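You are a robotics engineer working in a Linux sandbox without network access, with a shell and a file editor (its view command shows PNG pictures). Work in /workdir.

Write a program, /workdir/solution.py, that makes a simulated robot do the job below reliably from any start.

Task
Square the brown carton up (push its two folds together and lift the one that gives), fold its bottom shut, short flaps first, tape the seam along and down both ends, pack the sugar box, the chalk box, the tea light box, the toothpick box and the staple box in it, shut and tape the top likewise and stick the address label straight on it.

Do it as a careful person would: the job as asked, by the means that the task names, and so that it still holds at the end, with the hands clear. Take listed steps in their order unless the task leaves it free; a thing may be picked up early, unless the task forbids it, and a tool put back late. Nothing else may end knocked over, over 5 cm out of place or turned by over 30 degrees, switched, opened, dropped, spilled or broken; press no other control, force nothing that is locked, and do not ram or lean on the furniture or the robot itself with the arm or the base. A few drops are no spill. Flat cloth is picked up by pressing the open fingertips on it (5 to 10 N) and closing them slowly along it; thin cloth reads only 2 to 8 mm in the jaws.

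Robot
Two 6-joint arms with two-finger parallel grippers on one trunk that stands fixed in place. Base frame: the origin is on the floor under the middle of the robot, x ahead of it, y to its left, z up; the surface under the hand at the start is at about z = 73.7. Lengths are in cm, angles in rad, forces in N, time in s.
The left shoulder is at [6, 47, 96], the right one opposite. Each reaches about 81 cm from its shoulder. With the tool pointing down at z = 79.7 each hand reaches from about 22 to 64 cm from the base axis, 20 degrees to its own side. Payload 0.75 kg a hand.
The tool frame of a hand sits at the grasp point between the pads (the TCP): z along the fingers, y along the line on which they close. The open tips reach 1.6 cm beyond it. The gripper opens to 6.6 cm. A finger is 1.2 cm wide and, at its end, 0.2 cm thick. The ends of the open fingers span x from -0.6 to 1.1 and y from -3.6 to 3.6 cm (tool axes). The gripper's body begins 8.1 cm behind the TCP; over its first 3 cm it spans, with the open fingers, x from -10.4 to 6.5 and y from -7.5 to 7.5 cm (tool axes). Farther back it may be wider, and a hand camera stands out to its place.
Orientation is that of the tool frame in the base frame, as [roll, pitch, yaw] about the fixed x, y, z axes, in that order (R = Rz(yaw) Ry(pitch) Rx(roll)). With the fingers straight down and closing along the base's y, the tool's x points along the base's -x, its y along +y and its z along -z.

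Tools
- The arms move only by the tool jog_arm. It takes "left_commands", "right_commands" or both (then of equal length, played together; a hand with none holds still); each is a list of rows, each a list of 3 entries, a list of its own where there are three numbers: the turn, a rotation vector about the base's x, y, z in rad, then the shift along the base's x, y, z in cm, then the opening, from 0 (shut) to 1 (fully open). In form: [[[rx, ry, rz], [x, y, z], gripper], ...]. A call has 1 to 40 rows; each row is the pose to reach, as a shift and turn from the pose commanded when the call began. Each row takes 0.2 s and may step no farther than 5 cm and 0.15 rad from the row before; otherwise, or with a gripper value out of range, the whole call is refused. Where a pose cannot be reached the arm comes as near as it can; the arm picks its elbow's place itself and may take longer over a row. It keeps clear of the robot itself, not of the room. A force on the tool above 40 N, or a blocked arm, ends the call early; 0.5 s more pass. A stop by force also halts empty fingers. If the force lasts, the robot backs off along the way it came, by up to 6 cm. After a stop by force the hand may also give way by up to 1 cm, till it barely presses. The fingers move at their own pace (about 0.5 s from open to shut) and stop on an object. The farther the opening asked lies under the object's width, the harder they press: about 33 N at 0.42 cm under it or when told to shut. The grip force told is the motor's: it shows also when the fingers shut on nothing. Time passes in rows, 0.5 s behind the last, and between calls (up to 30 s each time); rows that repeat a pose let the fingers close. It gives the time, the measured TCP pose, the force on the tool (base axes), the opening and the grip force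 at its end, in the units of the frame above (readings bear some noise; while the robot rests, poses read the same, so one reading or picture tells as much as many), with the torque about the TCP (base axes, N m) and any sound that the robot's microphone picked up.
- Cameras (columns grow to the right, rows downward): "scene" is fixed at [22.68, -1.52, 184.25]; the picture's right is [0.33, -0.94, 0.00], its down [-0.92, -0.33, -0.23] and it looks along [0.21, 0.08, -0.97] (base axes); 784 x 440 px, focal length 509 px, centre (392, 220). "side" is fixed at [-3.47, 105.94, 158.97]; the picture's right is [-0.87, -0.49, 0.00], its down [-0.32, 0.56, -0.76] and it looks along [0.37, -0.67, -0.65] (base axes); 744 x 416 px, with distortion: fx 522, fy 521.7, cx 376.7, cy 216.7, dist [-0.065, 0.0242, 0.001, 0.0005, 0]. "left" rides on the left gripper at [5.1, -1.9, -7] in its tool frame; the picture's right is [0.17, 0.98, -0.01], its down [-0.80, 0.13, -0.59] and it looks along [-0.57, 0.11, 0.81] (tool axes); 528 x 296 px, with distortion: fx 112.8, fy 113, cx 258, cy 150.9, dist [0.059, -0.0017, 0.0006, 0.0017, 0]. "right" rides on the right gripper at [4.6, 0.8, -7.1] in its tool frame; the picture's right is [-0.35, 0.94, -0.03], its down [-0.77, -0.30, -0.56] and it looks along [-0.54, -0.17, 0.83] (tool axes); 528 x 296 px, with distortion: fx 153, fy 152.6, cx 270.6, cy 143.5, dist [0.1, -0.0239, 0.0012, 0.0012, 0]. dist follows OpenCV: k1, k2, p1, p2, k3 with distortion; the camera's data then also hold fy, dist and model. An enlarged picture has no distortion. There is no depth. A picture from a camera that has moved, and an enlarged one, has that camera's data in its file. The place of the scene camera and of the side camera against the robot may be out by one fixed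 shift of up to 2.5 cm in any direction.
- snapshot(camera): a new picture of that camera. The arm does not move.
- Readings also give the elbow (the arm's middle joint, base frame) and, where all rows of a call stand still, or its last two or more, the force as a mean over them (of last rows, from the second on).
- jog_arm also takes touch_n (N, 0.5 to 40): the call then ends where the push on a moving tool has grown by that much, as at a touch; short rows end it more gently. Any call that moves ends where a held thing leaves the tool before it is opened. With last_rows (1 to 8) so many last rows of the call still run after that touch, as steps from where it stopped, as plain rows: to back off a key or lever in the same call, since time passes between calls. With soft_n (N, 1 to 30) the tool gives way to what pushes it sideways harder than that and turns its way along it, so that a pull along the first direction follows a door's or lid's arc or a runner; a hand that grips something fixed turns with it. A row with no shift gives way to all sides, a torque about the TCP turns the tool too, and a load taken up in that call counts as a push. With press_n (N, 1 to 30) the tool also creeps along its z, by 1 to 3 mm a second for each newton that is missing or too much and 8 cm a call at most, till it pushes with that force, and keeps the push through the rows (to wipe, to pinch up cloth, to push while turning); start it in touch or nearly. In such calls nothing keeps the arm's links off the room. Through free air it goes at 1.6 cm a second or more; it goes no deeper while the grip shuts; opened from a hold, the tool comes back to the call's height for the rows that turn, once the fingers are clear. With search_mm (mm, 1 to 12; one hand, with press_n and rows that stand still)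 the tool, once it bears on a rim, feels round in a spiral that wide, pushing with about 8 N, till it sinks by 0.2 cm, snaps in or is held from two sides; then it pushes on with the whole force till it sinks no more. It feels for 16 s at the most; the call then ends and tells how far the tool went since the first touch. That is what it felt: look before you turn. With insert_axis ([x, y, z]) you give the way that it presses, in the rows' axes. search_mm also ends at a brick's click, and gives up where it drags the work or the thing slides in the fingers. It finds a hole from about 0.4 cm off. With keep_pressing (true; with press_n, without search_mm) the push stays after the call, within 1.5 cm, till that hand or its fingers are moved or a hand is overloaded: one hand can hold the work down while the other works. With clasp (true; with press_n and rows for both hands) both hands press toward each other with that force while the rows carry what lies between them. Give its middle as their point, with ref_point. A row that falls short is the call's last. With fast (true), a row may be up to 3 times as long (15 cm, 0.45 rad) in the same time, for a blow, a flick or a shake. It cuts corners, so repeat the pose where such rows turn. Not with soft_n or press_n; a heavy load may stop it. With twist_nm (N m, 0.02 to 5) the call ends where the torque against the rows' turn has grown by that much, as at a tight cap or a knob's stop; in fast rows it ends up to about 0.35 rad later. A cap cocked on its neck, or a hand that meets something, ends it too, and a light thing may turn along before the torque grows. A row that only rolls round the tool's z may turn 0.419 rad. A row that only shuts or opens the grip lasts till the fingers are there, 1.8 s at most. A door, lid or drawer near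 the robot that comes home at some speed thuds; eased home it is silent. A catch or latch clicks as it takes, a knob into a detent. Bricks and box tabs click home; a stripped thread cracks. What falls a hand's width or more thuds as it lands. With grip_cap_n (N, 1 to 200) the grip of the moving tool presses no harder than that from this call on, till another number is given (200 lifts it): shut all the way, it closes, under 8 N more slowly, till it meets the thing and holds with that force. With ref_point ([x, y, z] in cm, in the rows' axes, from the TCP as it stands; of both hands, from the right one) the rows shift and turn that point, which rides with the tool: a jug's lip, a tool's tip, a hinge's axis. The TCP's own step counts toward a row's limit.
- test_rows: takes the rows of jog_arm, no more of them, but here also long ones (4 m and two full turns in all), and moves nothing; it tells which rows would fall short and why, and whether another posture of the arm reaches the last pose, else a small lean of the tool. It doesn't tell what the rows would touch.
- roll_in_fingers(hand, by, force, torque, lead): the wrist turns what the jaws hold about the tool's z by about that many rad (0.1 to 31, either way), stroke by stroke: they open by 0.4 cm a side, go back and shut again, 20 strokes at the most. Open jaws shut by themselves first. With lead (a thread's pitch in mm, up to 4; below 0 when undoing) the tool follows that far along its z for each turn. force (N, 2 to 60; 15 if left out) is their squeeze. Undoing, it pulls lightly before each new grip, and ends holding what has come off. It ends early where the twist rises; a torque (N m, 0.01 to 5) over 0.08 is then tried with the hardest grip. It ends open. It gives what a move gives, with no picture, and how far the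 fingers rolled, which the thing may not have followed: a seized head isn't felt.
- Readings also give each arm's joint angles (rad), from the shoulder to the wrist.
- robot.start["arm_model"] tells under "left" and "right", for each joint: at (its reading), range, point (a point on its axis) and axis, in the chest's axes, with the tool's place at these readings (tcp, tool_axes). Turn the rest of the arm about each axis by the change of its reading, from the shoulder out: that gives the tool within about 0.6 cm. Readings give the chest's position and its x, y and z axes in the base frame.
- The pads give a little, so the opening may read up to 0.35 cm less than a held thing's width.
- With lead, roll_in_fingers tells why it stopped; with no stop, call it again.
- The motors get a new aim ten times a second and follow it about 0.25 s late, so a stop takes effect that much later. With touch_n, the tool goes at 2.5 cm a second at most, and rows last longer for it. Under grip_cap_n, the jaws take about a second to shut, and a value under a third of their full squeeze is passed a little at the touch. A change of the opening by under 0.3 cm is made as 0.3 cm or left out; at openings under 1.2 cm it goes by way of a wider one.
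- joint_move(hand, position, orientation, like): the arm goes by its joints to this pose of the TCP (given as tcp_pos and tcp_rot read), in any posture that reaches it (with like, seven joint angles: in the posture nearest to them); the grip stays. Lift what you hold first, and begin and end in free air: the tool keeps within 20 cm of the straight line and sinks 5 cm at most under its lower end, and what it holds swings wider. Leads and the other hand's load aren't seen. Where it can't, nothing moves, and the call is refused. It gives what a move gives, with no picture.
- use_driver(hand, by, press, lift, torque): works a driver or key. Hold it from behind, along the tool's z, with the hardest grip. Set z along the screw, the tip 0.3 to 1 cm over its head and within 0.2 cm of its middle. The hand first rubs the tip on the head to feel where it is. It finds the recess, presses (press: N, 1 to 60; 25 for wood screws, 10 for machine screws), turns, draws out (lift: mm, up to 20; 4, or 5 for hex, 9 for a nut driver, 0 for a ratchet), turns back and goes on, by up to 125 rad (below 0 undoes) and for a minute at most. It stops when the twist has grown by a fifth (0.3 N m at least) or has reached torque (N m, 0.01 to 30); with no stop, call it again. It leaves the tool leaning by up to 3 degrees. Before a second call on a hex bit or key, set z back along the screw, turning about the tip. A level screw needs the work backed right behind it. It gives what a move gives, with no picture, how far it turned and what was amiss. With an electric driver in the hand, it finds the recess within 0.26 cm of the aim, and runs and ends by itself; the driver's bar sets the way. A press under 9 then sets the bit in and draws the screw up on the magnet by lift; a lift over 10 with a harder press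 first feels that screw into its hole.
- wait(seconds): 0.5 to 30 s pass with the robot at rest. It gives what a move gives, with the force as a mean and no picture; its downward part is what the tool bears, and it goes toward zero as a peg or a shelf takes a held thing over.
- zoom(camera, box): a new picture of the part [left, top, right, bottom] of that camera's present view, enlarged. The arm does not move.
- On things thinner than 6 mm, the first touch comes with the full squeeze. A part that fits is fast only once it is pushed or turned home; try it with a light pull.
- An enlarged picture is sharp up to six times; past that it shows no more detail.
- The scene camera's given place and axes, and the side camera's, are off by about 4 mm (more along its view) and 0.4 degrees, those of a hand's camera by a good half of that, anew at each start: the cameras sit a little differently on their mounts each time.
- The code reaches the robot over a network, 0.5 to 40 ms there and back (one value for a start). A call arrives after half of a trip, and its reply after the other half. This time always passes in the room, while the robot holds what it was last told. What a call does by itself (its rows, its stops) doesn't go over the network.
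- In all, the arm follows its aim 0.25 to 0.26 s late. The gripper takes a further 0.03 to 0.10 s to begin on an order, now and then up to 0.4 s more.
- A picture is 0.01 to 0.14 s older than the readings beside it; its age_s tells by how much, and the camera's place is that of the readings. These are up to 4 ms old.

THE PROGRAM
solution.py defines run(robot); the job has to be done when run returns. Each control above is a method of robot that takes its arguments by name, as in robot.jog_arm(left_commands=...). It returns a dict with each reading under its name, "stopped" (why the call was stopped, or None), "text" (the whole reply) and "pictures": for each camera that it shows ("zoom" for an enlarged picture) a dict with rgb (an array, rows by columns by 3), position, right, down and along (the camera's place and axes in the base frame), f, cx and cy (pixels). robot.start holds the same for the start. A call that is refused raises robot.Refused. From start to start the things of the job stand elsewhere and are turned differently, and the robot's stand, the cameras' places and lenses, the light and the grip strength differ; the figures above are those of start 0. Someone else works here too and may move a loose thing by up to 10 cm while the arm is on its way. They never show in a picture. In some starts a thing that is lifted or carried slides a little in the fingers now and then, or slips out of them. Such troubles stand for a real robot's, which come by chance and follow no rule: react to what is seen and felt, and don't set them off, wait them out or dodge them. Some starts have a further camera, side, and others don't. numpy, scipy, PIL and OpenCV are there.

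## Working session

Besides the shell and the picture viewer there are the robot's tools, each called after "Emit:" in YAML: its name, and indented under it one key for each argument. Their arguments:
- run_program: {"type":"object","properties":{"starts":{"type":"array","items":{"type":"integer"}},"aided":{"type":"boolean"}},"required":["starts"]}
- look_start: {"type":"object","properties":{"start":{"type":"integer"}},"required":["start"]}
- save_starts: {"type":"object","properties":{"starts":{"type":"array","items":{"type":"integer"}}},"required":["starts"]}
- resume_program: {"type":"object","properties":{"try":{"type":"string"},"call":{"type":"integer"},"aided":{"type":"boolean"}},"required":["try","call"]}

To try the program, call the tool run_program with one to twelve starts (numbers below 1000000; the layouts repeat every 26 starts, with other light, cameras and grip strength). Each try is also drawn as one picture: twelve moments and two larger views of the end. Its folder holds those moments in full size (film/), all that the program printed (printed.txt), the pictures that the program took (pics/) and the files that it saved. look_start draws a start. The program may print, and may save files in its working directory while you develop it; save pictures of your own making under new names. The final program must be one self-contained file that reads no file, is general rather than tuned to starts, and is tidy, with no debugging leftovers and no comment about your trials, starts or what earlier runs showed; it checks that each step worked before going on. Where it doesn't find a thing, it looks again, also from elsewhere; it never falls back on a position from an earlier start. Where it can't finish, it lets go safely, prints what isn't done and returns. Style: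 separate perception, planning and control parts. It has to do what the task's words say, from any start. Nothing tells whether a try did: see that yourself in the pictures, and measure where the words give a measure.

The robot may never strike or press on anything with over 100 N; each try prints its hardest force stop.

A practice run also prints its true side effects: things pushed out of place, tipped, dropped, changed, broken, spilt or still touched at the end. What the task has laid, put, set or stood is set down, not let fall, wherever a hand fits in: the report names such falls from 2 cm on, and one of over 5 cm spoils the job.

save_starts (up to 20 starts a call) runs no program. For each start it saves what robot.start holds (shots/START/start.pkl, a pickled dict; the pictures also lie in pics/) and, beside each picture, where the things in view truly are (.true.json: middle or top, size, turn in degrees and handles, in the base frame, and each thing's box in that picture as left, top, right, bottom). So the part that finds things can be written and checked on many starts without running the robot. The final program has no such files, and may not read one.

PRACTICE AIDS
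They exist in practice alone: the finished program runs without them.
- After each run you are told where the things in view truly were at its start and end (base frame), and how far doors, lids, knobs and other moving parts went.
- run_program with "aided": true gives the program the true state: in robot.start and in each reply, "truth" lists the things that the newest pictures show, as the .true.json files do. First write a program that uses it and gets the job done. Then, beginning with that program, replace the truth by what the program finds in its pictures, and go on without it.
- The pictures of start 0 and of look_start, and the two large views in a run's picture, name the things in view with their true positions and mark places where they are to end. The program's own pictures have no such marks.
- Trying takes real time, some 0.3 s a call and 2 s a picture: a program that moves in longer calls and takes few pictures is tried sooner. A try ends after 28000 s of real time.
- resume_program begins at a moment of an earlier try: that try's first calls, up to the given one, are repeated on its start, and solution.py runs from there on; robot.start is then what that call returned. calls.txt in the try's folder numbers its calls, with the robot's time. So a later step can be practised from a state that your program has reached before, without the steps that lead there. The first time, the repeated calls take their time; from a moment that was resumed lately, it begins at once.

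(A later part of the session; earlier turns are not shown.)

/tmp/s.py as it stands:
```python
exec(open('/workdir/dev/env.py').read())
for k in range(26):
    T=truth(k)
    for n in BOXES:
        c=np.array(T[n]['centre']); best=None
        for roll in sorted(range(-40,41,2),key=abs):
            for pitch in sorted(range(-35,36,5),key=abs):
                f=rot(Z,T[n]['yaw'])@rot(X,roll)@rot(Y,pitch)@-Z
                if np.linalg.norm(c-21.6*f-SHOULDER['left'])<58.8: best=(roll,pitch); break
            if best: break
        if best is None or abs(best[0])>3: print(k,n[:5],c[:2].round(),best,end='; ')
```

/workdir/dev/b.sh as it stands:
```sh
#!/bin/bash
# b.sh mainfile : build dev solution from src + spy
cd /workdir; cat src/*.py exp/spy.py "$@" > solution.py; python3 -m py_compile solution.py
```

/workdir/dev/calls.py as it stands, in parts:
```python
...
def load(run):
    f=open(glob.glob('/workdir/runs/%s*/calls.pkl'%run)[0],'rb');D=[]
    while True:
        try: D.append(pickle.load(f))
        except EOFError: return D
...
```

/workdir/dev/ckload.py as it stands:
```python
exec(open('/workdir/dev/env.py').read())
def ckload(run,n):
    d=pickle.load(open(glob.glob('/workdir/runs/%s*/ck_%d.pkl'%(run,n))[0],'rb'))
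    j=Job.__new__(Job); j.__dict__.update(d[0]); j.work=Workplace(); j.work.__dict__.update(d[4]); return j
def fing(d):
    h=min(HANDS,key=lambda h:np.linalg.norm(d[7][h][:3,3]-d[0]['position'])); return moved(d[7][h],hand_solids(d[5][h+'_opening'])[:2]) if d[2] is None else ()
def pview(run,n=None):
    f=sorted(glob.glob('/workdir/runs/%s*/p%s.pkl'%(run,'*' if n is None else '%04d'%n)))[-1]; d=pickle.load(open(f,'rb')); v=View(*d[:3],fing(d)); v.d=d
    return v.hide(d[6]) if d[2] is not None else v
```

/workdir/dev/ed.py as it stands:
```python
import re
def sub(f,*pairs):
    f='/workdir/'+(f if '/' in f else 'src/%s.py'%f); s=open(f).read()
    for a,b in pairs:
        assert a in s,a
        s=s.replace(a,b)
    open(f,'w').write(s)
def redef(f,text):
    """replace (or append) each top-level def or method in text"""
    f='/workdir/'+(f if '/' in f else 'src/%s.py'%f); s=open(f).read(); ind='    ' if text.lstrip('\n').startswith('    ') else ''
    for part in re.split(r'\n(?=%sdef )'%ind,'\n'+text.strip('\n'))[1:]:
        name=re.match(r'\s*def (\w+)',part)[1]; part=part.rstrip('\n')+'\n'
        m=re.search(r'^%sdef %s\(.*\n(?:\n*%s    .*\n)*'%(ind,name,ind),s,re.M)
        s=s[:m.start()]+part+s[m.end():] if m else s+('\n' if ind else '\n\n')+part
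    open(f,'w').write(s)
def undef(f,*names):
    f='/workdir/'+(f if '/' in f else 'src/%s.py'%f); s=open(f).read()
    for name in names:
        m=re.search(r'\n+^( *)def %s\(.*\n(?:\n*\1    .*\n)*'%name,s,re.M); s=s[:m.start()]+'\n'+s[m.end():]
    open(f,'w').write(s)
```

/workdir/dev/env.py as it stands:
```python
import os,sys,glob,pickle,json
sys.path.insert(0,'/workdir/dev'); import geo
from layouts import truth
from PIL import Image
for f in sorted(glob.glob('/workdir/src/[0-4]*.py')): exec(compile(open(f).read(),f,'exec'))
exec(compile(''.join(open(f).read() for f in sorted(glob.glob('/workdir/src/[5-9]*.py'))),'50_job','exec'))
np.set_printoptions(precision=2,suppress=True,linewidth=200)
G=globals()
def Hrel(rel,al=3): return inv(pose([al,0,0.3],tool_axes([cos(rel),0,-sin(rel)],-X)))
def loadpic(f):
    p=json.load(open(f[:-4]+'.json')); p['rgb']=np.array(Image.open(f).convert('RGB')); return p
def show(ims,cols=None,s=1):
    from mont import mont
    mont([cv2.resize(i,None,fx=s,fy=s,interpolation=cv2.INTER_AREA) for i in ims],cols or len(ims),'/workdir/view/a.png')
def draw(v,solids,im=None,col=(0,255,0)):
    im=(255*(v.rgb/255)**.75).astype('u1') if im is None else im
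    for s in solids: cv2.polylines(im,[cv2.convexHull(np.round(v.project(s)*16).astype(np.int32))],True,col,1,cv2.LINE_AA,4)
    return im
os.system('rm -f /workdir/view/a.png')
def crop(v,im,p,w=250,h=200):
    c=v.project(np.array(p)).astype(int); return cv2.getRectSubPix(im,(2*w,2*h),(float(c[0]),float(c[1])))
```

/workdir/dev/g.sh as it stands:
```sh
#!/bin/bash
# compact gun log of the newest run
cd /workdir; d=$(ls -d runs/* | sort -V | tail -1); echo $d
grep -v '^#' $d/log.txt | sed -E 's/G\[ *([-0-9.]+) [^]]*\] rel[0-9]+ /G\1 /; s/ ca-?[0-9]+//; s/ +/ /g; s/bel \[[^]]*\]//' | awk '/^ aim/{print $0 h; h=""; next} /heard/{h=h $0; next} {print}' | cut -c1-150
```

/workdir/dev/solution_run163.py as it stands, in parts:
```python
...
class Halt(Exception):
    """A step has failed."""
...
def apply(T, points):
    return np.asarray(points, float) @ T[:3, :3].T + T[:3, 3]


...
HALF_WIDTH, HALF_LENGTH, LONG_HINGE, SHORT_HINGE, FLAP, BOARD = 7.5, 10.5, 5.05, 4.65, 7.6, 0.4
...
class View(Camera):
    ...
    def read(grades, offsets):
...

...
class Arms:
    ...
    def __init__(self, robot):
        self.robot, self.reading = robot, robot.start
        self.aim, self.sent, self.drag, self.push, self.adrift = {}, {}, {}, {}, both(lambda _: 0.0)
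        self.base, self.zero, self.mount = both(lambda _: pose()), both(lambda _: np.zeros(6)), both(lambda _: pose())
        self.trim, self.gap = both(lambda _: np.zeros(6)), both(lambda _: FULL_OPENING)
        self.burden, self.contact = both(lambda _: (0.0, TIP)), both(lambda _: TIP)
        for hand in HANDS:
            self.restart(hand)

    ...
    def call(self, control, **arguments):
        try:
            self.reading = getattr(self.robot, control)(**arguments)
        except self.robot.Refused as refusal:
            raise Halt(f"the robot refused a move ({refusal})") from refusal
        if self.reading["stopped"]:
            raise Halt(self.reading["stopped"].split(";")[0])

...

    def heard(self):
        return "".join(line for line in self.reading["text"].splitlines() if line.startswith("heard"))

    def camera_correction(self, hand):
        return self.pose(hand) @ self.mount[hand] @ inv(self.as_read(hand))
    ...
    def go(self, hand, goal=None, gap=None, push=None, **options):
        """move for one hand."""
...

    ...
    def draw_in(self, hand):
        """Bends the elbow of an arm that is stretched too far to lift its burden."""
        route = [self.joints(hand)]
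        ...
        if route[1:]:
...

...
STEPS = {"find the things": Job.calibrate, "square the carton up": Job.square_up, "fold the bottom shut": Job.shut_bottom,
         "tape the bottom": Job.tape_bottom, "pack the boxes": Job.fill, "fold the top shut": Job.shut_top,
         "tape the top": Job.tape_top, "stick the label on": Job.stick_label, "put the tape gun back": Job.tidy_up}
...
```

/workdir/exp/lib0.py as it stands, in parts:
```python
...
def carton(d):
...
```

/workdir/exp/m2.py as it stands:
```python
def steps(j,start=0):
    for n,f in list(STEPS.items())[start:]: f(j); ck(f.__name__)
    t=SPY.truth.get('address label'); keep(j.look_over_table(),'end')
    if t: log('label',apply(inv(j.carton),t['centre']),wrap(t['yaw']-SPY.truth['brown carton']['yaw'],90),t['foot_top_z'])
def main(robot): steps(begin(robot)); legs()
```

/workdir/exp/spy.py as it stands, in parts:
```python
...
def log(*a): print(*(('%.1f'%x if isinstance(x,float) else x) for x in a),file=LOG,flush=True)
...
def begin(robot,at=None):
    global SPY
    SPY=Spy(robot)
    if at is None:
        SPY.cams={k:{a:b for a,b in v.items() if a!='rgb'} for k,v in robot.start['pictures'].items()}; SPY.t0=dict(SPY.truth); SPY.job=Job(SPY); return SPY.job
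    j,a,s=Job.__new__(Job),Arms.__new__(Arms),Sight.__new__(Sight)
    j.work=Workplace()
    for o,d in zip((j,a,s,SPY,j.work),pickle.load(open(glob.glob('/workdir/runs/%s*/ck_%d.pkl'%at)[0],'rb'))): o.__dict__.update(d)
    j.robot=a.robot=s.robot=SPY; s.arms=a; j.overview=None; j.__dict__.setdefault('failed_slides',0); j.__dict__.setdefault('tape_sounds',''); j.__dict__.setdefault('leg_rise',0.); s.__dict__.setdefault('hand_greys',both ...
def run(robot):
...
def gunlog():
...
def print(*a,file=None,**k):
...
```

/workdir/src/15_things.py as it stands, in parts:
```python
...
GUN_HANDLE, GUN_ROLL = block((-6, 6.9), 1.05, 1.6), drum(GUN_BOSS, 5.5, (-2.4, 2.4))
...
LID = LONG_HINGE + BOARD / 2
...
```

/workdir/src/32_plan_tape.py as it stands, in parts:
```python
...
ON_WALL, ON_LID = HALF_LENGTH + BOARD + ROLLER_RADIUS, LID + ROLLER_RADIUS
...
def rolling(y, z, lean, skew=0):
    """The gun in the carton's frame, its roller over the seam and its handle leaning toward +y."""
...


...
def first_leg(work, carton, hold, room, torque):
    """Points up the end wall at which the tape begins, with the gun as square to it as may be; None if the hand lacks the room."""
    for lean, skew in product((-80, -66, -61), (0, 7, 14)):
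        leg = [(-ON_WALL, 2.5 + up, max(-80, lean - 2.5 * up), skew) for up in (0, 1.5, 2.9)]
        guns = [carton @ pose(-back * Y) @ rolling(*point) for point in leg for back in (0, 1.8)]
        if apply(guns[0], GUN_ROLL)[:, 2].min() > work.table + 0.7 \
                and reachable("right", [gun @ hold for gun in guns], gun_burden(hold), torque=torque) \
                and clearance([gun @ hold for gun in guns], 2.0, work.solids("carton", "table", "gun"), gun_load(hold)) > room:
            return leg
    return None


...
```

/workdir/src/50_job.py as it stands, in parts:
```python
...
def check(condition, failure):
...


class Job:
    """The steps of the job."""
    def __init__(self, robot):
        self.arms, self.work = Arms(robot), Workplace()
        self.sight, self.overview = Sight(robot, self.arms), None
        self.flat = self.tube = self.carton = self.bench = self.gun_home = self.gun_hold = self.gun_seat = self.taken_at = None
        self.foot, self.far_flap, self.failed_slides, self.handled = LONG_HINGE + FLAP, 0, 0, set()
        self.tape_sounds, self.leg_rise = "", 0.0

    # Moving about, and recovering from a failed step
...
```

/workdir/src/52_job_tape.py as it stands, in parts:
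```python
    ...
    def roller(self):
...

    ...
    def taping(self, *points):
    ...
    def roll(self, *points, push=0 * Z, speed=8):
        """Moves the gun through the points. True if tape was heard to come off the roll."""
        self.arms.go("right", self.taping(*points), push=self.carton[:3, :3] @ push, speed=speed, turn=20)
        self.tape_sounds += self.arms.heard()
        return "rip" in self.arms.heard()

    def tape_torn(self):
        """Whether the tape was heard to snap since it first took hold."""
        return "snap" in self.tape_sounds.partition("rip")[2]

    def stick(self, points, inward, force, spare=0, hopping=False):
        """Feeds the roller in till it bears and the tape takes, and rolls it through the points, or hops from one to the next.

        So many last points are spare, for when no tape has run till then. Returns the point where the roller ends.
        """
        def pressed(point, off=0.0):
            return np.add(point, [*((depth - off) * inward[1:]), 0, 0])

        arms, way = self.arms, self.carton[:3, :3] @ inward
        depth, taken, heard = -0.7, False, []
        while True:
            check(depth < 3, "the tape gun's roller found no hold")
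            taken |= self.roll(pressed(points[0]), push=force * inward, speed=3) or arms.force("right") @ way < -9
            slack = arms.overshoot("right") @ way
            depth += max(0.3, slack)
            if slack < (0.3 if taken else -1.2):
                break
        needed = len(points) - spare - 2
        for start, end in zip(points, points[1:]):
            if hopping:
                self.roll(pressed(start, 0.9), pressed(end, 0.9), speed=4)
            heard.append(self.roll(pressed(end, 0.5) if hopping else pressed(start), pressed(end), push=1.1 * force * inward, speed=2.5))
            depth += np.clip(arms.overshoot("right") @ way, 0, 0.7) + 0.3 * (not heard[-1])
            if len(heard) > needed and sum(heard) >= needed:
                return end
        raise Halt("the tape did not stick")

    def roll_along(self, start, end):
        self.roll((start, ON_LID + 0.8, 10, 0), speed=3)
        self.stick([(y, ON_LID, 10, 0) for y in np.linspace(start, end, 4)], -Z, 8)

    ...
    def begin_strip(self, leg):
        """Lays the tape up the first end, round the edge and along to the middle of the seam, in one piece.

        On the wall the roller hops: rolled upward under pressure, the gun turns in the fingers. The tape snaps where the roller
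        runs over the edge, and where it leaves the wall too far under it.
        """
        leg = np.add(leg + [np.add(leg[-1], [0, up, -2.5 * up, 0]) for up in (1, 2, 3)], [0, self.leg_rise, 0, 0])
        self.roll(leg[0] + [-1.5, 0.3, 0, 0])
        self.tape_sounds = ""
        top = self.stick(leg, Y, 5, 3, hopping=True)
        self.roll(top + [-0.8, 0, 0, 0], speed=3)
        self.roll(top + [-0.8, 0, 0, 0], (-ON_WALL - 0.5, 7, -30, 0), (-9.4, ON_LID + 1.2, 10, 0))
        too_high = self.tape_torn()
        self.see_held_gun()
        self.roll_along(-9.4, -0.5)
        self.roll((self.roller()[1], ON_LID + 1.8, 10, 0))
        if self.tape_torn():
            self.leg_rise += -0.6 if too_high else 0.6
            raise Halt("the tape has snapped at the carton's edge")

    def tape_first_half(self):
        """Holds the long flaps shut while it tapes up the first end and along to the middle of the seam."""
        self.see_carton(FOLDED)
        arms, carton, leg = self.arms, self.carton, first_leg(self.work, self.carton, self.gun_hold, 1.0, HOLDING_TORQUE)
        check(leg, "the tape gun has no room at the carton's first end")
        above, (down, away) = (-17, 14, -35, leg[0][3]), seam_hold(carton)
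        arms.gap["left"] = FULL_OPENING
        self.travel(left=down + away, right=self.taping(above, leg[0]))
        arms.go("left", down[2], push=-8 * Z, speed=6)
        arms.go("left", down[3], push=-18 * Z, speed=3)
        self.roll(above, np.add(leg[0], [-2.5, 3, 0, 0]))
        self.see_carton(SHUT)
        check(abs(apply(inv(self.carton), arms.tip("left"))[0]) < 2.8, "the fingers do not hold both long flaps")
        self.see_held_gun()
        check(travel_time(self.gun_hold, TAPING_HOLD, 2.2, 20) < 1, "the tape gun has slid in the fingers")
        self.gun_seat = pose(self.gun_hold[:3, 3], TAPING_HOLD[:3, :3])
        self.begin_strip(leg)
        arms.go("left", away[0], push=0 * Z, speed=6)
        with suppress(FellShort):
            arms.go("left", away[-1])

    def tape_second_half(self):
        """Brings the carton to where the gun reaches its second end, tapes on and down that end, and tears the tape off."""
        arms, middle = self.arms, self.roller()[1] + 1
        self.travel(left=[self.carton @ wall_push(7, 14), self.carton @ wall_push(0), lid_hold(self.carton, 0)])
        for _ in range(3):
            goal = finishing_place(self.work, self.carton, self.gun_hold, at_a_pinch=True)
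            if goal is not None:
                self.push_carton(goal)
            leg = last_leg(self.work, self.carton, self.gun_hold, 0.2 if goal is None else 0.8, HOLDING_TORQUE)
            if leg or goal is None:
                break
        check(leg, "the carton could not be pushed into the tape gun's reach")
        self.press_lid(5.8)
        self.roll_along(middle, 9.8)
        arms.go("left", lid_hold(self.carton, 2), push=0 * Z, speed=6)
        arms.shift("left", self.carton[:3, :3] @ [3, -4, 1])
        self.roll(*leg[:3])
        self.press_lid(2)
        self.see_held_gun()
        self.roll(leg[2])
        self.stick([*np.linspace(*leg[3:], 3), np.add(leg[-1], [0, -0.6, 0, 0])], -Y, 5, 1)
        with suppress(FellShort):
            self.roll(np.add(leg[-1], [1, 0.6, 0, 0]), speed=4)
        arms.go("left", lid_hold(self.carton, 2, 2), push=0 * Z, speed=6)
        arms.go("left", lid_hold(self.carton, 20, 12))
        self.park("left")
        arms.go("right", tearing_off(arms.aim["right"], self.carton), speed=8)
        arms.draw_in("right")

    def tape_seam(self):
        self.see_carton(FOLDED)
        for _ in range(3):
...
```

```bash
cd /workdir && cat > /tmp/e.py <<'E'
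exec(open('/workdir/dev/ed.py').read())
sub('40_arms',
('self.robot, self.reading = robot, robot.start','self.robot, self.reading, self.sounds = robot, robot.start, ""'),
('''        if self.reading["stopped"]:
''','''        self.sounds += "".join(line for line in self.reading["text"].splitlines() if line.startswith("heard"))
        if self.reading["stopped"]:
'''),
('''    def heard(self):
        return "".join(line for line in self.reading["text"].splitlines() if line.startswith("heard"))

''',''))
sub('52_job_tape',
('''        self.arms.go("right", self.taping(*points), push=self.carton[:3, :3] @ push, speed=speed, turn=20)
        self.tape_sounds += self.arms.heard()
        return "rip" in self.arms.heard()
''','''        earlier = len(self.arms.sounds)
        self.arms.go("right", self.taping(*points), push=self.carton[:3, :3] @ push, speed=speed, turn=20)
        return "rip" in self.arms.sounds[earlier:]
'''),
('''        """Whether the tape was heard to snap since it first took hold."""
        return "snap" in self.tape_sounds.partition("rip")[2]''','''        """Whether the present strip was heard to snap since it first took hold."""
        return "snap" in self.arms.sounds.partition("rip")[2]'''),
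('self.tape_sounds = ""','self.arms.sounds = ""'),
('''            if hopping:
                self.roll(pressed(start, 0.9), pressed(end, 0.9), speed=4)
            heard.append(self.roll(pressed(end, 0.5) if hopping else pressed(start), pressed(end), push=1.1 * force * inward, speed=2.5))
''','''            if hopping:
                self.roll(pressed(start, 0.9), pressed(end, 0.9), speed=4)
            stretch = pressed(end, 0.5) if hopping else pressed(start), pressed(end)
            heard.append(self.roll(*stretch, push=1.1 * force * inward, speed=2.5))
'''),
('''        with suppress(FellShort):
            self.roll(np.add(leg[-1], [1, 0.6, 0, 0]), speed=4)
''','''        whole = not self.tape_torn()
        with suppress(FellShort):
            self.roll(np.add(leg[-1], [1, 0.6, 0, 0]), speed=4)
'''),
('''        arms.draw_in("right")

    def tape_seam''','''        arms.draw_in("right")
        check(whole, "the tape has snapped before its end")

    def tape_seam'''))
sub('50_job',('''self.foot, self.far_flap, self.failed_slides, self.handled = LONG_HINGE + FLAP, 0, 0, set()
        self.tape_sounds, self.leg_rise = "", 0.0
''','''self.foot, self.far_flap, self.failed_slides, self.leg_rise, self.handled = LONG_HINGE + FLAP, 0, 0, 0.0, set()
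'''))
E
python3 /tmp/e.py && sed -i "s/j.__dict__.setdefault('tape_sounds','');/a.__dict__.setdefault('sounds','');/" exp/spy.py && cat > exp/m3.py <<'E'
CKS=[('160_start1064',180,3),('160_start1065',540,6),('160_start1071',175,3),('160_start1072',613,6),('162_start1074',648,6),('162_start1075',216,3),('162_start1084',246,3),('162_start1077',531,6),('149_start1047',560,6)]
CARRYING_TRIES=3
_ro3=Job.roll
def _ro4(s,*a,**k):
    r=_ro3(s,*a,**k)
    if k.get('speed',9)<3.5: log('   aim',np.array(a[-1],float),'bel',s.roller(),gunlog())
    return r
Job.roll=_ro4
_tt=Job.tape_torn; N=[0]
def _tt2(s):
    N[0]+=1; r=_tt(s); log('torn?',r); return r or N[0]==3
Job.tape_torn=_tt2
def main(robot):
    def off(c):
        a=pickle.load(open('/workdir/runs/%s/ck_%d.pkl'%c[:2],'rb'))[1]['reading']; return abs(a['clock']-robot.start['clock'])+np.linalg.norm(np.subtract(a['left_tcp_pos'],robot.start['left_tcp_pos']))
    c=min(CKS,key=off); log(c,off(c)); j=begin(robot,c[:2]); list(STEPS.values())[c[2]](j); log('done')
E
dev/b.sh exp/m2.py exp/m3.py && echo ok
```

```text
ok
```

Emit:
resume_program:
  try: "162_start1075"
  call: 216
  aided: true

```text
start 1075: the program ran to its end; ended at 879 s after 182 calls; force stops 0; side effects: none; picture: runs/167_start1075/film.png
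truly, at the start (base frame, cm): brown carton middle [42.6, 0.6, 74.3], turned -87.0 degrees; sugar box middle [60.5, 15.3, 76.0], turned -80.0 degrees; brown carton inside top [38.1, 0.4, 82.0], turned -87.0 degrees; chalk box middle [50.8, 35.6, 75.3], turned 78.0 degrees; tea light box middle [50.6, 21.2, 75.9], turned -54.0 degrees; toothpick box middle [32.3, 40.1, 75.9], turned -104.0 degrees; staple box middle [37.3, 17.7, 75.5], turned 85.0 degrees; address label middle [43.9, -49.4, 81.7], turned -87.0 degrees; brown carton back bottom flap middle [34.4, -14.7, 75.3], turned to 0.0 degrees (shut 90.0, open 0.0); brown carton back wall middle [43.3, -14.3, 75.3], turned to 178.0 degrees (shut 90.0, open 0.0); brown carton front bottom flap middle [33.7, 0.2, 74.3], turned to 0.0 degrees (shut 90.0, open 0.0); brown carton left bottom flap middle [33.9, 3.3, 75.0], turned to 0.0 degrees (shut 90.0, open 0.0); brown carton left wall middle [42.4, 3.6, 75.0], turned to 2.0 degrees (shut 90.0, open 0.0); brown carton back top flap middle [52.1, -13.9, 75.3], turned to 0.0 degrees (shut 90.0, open 0.0); brown carton left top flap middle [50.9, 4.0, 75.0], turned to 0.0 degrees (shut 90.0, open 0.0); brown carton front top flap middle [51.4, 1.0, 74.3], turned to 0.0 degrees (shut 90.0, open 0.0)
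truly, at the end (base frame, cm): brown carton middle [42.0, -14.8, 86.8], turned -49.0 degrees; sugar box middle [60.5, 15.3, 76.0], turned -80.0 degrees; brown carton inside top [47.8, -9.7, 91.3], turned -49.0 degrees; chalk box middle [50.8, 35.6, 75.3], turned 78.0 degrees; tea light box middle [50.3, 25.1, 75.9], turned -26.0 degrees; toothpick box middle [32.3, 40.1, 75.9], turned -104.0 degrees; staple box middle [34.5, 25.3, 75.5], turned -158.0 degrees; address label middle [43.9, -49.4, 81.7], turned -87.0 degrees
truly, parts that move: brown carton back bottom flap turns from 90 (shut) to 0 (open) degrees: 0 at the start, -1.5 to 90.3 on the way, 90.3 at the end; brown carton back wall turns from 90 (shut) to 0 (open) degrees: 178 at the start, 45 to 178 on the way, 88.2 at the end; brown carton front bottom flap turns from 90 (shut) to 0 (open) degrees: 0 at the start, 0 to 90.3 on the way, 90.3 at the end; brown carton left bottom flap turns from 90 (shut) to 0 (open) degrees: 0 at the start, -13.9 to 126.4 on the way, 90 at the end; brown carton left wall turns from 90 (shut) to 0 (open) degrees: 2 at the start, 2 to 135 on the way, 91.8 at the end; brown carton back top flap turns from 90 (shut) to 0 (open) degrees: 0 at the start, 0 to 1.7 on the way, 0.6 at the end; brown carton left top flap turns from 90 (shut) to 0 (open) degrees: 0 at the start, 0 to 0 on the way, 0 at the end; brown carton front top flap turns from 90 (shut) to 0 (open) degrees: 0 at the start, -0.6 to 1.1 on the way, 0.4 at the end
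```

```bash
cd /workdir; dev/g.sh | grep -v ' 10\. 0\. \]' | head -70
```

```text
runs/167_start1075
('162_start1075', 216, 3) 0.8
 aim [-12.8 2.5 -80. 0. ]  G4.5 tw-0 R[ 0. -11.9 1.7] ln-78 !243 heard: rip
 aim [-12.1 2.5 -80. 0. ]  G4.4 tw-0 R[ 0. -11.9 1.6] ln-79
 aim [-11.8 4. -80. 0. ]  G4.5 tw-0 R[ 0. -11.9 3.2] ln-78
 aim [-11.5 5.4 -80. 0. ]  G4.5 tw-0 R[ -0. -11.9 4.5] ln-78 !248 heard: rip
r--_-R
 aim [-12.9 5.4 -80. 0. ]  G4.5 tw-0 R[ -0.2 -12.5 4.7] ln-78
torn? False
-r-RRR
torn? False
-rRRR
 held#285 [ 4.2 0. -0.1] rel103 G5.8 tw0
 aim [12.8 5. 96. 4. ]  G5.8 tw0 R[ 0.2 12.4 3.7] ln94 !287 heard: rip
 aim [10.9 5. 96. 4. ]  G5.8 tw1 R[-0.3 12.4 3.7] ln93
 aim [10.6 3.4 96. 4. ]  G5.8 tw1 R[-0.3 12.3 2.3] ln94 !289 heard: rip
 aim [10.6 1.8 96. 4. ]  G5.8 tw0 R[-0.2 12.3 1. ] ln94 !290 heard: rip
r-RR
torn? False
Trying again: the tape has snapped before its end.
 aim [-12.8 2.5 -80. 0. ]  G4.3 tw-0 R[ 0.3 -11.8 1.8] ln-78 !295 heard: snap !334 heard: rip
 aim [-12. 2.5 -80. 0. ]  G4.2 tw-0 R[ 0.2 -11.8 1.6] ln-79
 aim [-11.7 4. -80. 0. ]  G4.2 tw-0 R[ -0. -11.8 3. ] ln-78
 aim [-11.4 5.4 -80. 0. ]  G4.2 tw-0 R[ 0.1 -11.8 4.5] ln-77 !339 heard: rip
r--_-R
 aim [-12.9 5.4 -80. 0. ]  G4.2 tw-0 R[ 0.3 -12.5 4.6] ln-77
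torn? False
 held#342 [ 5.7 0. -0.3] rel106 G5.1 tw-0
rRRR
torn? False
rRRR
 held#373 [ 4.6 0. -0.1] rel106 G5.6 tw0
 aim [12.8 5. 96. 4. ]  G5.5 tw1 R[ 0.1 12.2 3.9] ln95 !375 heard: rip
 aim [11.7 5. 96. 4. ]  G5.6 tw1 R[-0.2 12.3 3.9] ln94
 aim [11.4 3.4 96. 4. ]  G5.6 tw1 R[-0.4 12.3 2.6] ln95 !377 heard: rip
 aim [11.4 1.8 96. 4. ]  G5.6 tw1 R[-0.3 12.3 1. ] ln94 !378 heard: rip
r-RR
torn? False
done
```

View /workdir/view/legs160.png

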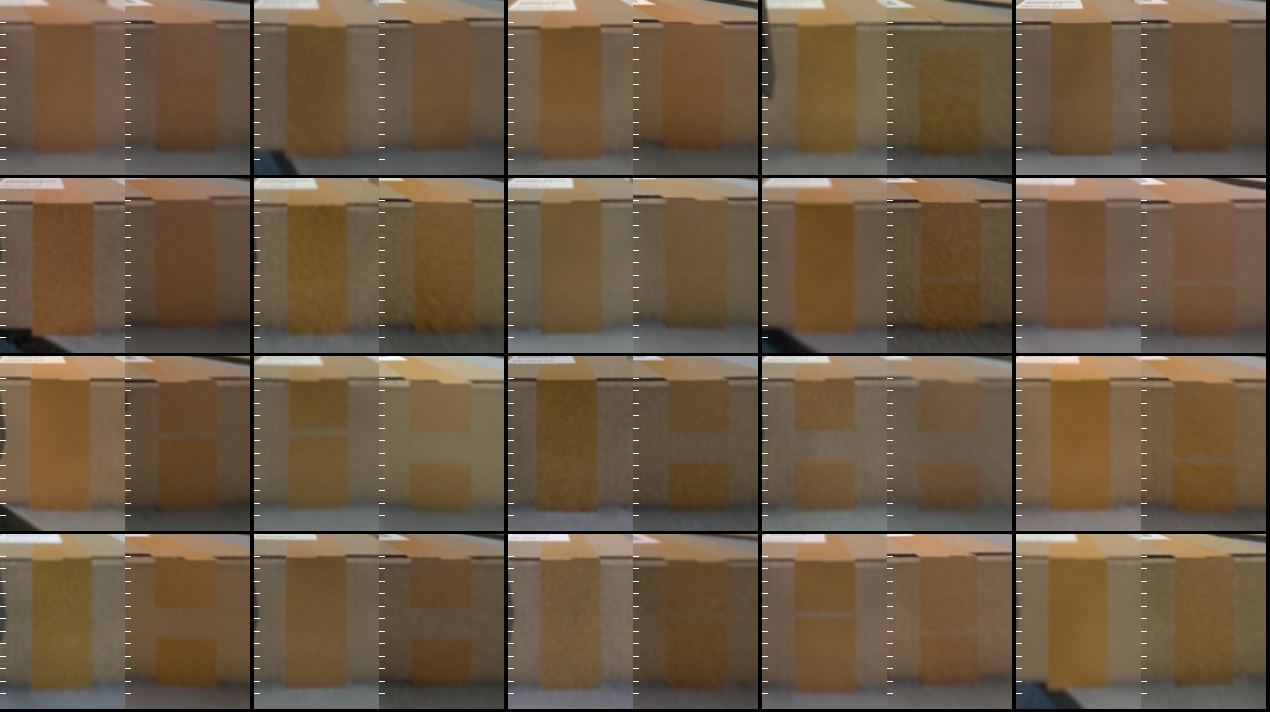

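```bash
cd /workdir && cat > /tmp/b.py <<'E'
exec(open('/workdir/dev/ckload.py').read())
for lean in (-61,-63,-64,-66,-70):
    print(lean,[round(apply(rolling(-ON_WALL,z,lean,s),GUN_ROLL)[:,2].min()+LID,2) for z in (1.8,2.5) for s in (0,7,14)])
E
python3 /tmp/b.py; grep -n "GUN_ROLL\b.*=\|GUN_HANDLE.*=" src/15_things.py
```

```text
-61 [np.float64(1.55), np.float64(1.3), np.float64(1.13), np.float64(2.25), np.float64(2.0), np.float64(1.83)]
-63 [np.float64(1.13), np.float64(0.89), np.float64(0.73), np.float64(1.83), np.float64(1.59), np.float64(1.43)]
-64 [np.float64(0.93), np.float64(0.68), np.float64(0.53), np.float64(1.63), np.float64(1.38), np.float64(1.23)]
-66 [np.float64(0.53), np.float64(0.28), np.float64(0.14), np.float64(1.23), np.float64(0.98), np.float64(0.84)]
-70 [np.float64(-0.32), np.float64(-0.56), np.float64(-0.68), np.float64(0.38), np.float64(0.14), np.float64(0.02)]
15:GUN_HANDLE, GUN_ROLL = block((-6, 6.9), 1.05, 1.6), drum(GUN_BOSS, 5.5, (-2.4, 2.4))
```

```bash
cd /workdir && cat > /tmp/e.py <<'E'
exec(open('/workdir/dev/ed.py').read())
sub('52_job_tape',
('''    def stick(self, points, inward, force, spare=0, hopping=False):
        """Feeds the roller in till it bears and the tape takes, and rolls it through the points, or hops from one to the next.

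        So many last points are spare, for when no tape has run till then. Returns the point where the roller ends.
''','''    def stick(self, points, inward, force, runs, hopping=False):
        """Feeds the roller in till it bears and the tape takes, and rolls it through the points, or hops from one to the next.

        From the third point on, it stops once tape was heard to run on so many stretches. Returns the point where it stops.
'''),
('''        needed = len(points) - spare - 2
''',''),
('''            if len(heard) > needed and sum(heard) >= needed:
                return end
        raise Halt("the tape did not stick")
''','''            if len(heard) > 1 and sum(heard) >= runs:
                return end
        check(sum(heard) >= max(1, runs - 1), "the tape did not stick")
        return points[-1]
'''),
('np.linspace(start, end, 4)], -Z, 8)','np.linspace(start, end, 4)], -Z, force=8, runs=3)'),
('self.stick(leg, Y, 5, 3, hopping=True)','self.stick(leg, Y, force=5, runs=1, hopping=True)'),
('[0, -0.6, 0, 0])], -Y, 5, 1)','[0, -0.6, 0, 0])], -Y, force=5, runs=2)'))
sub('32_plan_tape',
('''    for lean, skew in product((-80, -66, -61), (0, 7, 14)):
        leg = [(-ON_WALL, 2.5 + up, max(-80, lean - 2.5 * up), skew) for up in (0, 1.5, 2.9)]
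''','''    for lean, skew, lowest in product((-80, -66, -61), (0, 7, 14), (-0.7, 0)):
        leg = [(-ON_WALL, 2.5 + up, np.clip(lean - 2.5 * up, -80, -61), skew) for up in np.linspace(lowest, 2.9, 3)]
'''))
E
python3 /tmp/e.py && sed -n '/def roll(self/,/def tape_seam/p' src/52_job_tape.py && dev/b.sh exp/m2.py && echo ok
```

```text
    def roll(self, *points, push=0 * Z, speed=8):
        """Moves the gun through the points. True if tape was heard to come off the roll."""
        earlier = len(self.arms.sounds)
        self.arms.go("right", self.taping(*points), push=self.carton[:3, :3] @ push, speed=speed, turn=20)
        return "rip" in self.arms.sounds[earlier:]

    def tape_torn(self):
        """Whether the present strip was heard to snap since it first took hold."""
        return "snap" in self.arms.sounds.partition("rip")[2]

    def stick(self, points, inward, force, runs, hopping=False):
        """Feeds the roller in till it bears and the tape takes, and rolls it through the points, or hops from one to the next.

        From the third point on, it stops once tape was heard to run on so many stretches. Returns the point where it stops.
        """
        def pressed(point, off=0.0):
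            return np.add(point, [*((depth - off) * inward[1:]), 0, 0])

        arms, way = self.arms, self.carton[:3, :3] @ inward
        depth, taken, heard = -0.7, False, []
        while True:
            check(depth < 3, "the tape gun's roller found no hold")
            taken |= self.roll(pressed(points[0]), push=force * inward, speed=3) or arms.force("right") @ way < -9
            slack = arms.overshoot("right") @ way
            depth += max(0.3, slack)
            if slack < (0.3 if taken else -1.2):
                break
        for start, end in zip(points, points[1:]):
            if hopping:
                self.roll(pressed(start, 0.9), pressed(end, 0.9), speed=4)
            stretch = pressed(end, 0.5) if hopping else pressed(start), pressed(end)
            heard.append(self.roll(*stretch, push=1.1 * force * inward, speed=2.5))
            depth += np.clip(arms.overshoot("right") @ way, 0, 0.7) + 0.3 * (not heard[-1])
            if len(heard) > 1 and sum(heard) >= runs:
                return end
        check(sum(heard) >= max(1, runs - 1), "the tape did not stick")
        return points[-1]

    def roll_along(self, start, end):
        self.roll((start, ON_LID + 0.8, 10, 0), speed=3)
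        self.stick([(y, ON_LID, 10, 0) for y in np.linspace(start, end, 4)], -Z, force=8, runs=3)

    def press_lid(self, aside):
        self.arms.go("left", [lid_hold(self.carton, up, aside) for up in (3, 0)], push=0 * Z, speed=8)
        self.arms.go("left", push=-18 * Z)
        self.arms.bear("left", 15)

    def begin_strip(self, leg):
        """Lays the tape up the first end, round the edge and along to the middle of the seam, in one piece.

        On the wall the roller hops: rolled upward under pressure, the gun turns in the fingers. The tape snaps where the roller
        runs over the edge, and where it leaves the wall too far under it.
        """
        leg = np.add(leg + [np.add(leg[-1], [0, up, -2.5 * up, 0]) for up in (1, 2, 3)], [0, self.leg_rise, 0, 0])
        self.roll(leg[0] + [-1.5, 0.3, 0, 0])
        self.arms.sounds = ""
        top = self.stick(leg, Y, force=5, runs=1, hopping=True)
        self.roll(top + [-0.8, 0, 0, 0], speed=3)
        self.roll(top + [-0.8, 0, 0, 0], (-ON_WALL - 0.5, 7, -30, 0), (-9.4, ON_LID + 1.2, 10, 0))
        too_high = self.tape_torn()
        self.see_held_gun()
        self.roll_along(-9.4, -0.5)
        self.roll((self.roller()[1], ON_LID + 1.8, 10, 0))
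        if self.tape_torn():
            self.leg_rise += -0.6 if too_high else 0.6
            raise Halt("the tape has snapped at the carton's edge")

    def tape_first_half(self):
        """Holds the long flaps shut while it tapes up the first end and along to the middle of the seam."""
        self.see_carton(FOLDED)
        arms, carton, leg = self.arms, self.carton, first_leg(self.work, self.carton, self.gun_hold, 1.0, HOLDING_TORQUE)
        check(leg, "the tape gun has no room at the carton's first end")
        above, (down, away) = (-17, 14, -35, leg[0][3]), seam_hold(carton)
        arms.gap["left"] = FULL_OPENING
        self.travel(left=down + away, right=self.taping(above, leg[0]))
        arms.go("left", down[2], push=-8 * Z, speed=6)
        arms.go("left", down[3], push=-18 * Z, speed=3)
        self.roll(above, np.add(leg[0], [-2.5, 3, 0, 0]))
        self.see_carton(SHUT)
        check(abs(apply(inv(self.carton), arms.tip("left"))[0]) < 2.8, "the fingers do not hold both long flaps")
        self.see_held_gun()
        check(travel_time(self.gun_hold, TAPING_HOLD, 2.2, 20) < 1, "the tape gun has slid in the fingers")
        self.gun_seat = pose(self.gun_hold[:3, 3], TAPING_HOLD[:3, :3])
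        self.begin_strip(leg)
        arms.go("left", away[0], push=0 * Z, speed=6)
        with suppress(FellShort):
            arms.go("left", away[-1])

    def tape_second_half(self):
        """Brings the carton to where the gun reaches its second end, tapes on and down that end, and tears the tape off."""
        arms, middle = self.arms, self.roller()[1] + 1
        self.travel(left=[self.carton @ wall_push(7, 14), self.carton @ wall_push(0), lid_hold(self.carton, 0)])
        for _ in range(3):
            goal = finishing_place(self.work, self.carton, self.gun_hold, at_a_pinch=True)
            if goal is not None:
                self.push_carton(goal)
            leg = last_leg(self.work, self.carton, self.gun_hold, 0.2 if goal is None else 0.8, HOLDING_TORQUE)
            if leg or goal is None:
                break
        check(leg, "the carton could not be pushed into the tape gun's reach")
        self.press_lid(5.8)
        self.roll_along(middle, 9.8)
        arms.go("left", lid_hold(self.carton, 2), push=0 * Z, speed=6)
        arms.shift("left", self.carton[:3, :3] @ [3, -4, 1])
        self.roll(*leg[:3])
        self.press_lid(2)
        self.see_held_gun()
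        self.roll(leg[2])
        self.stick([*np.linspace(*leg[3:], 3), np.add(leg[-1], [0, -0.6, 0, 0])], -Y, force=5, runs=2)
        whole = not self.tape_torn()
        with suppress(FellShort):
            self.roll(np.add(leg[-1], [1, 0.6, 0, 0]), speed=4)
        arms.go("left", lid_hold(self.carton, 2, 2), push=0 * Z, speed=6)
        arms.go("left", lid_hold(self.carton, 20, 12))
        self.park("left")
        arms.go("right", tearing_off(arms.aim["right"], self.carton), speed=8)
        arms.draw_in("right")
        check(whole, "the tape has snapped before its end")

    def tape_seam(self):
ok
```

```bash
cd /workdir && dev/b.sh exp/m2.py && grep -c "def begin_strip" solution.py && ls runs | sort -V | tail -2
```

```text
1
166_start1065
167_start1075
```

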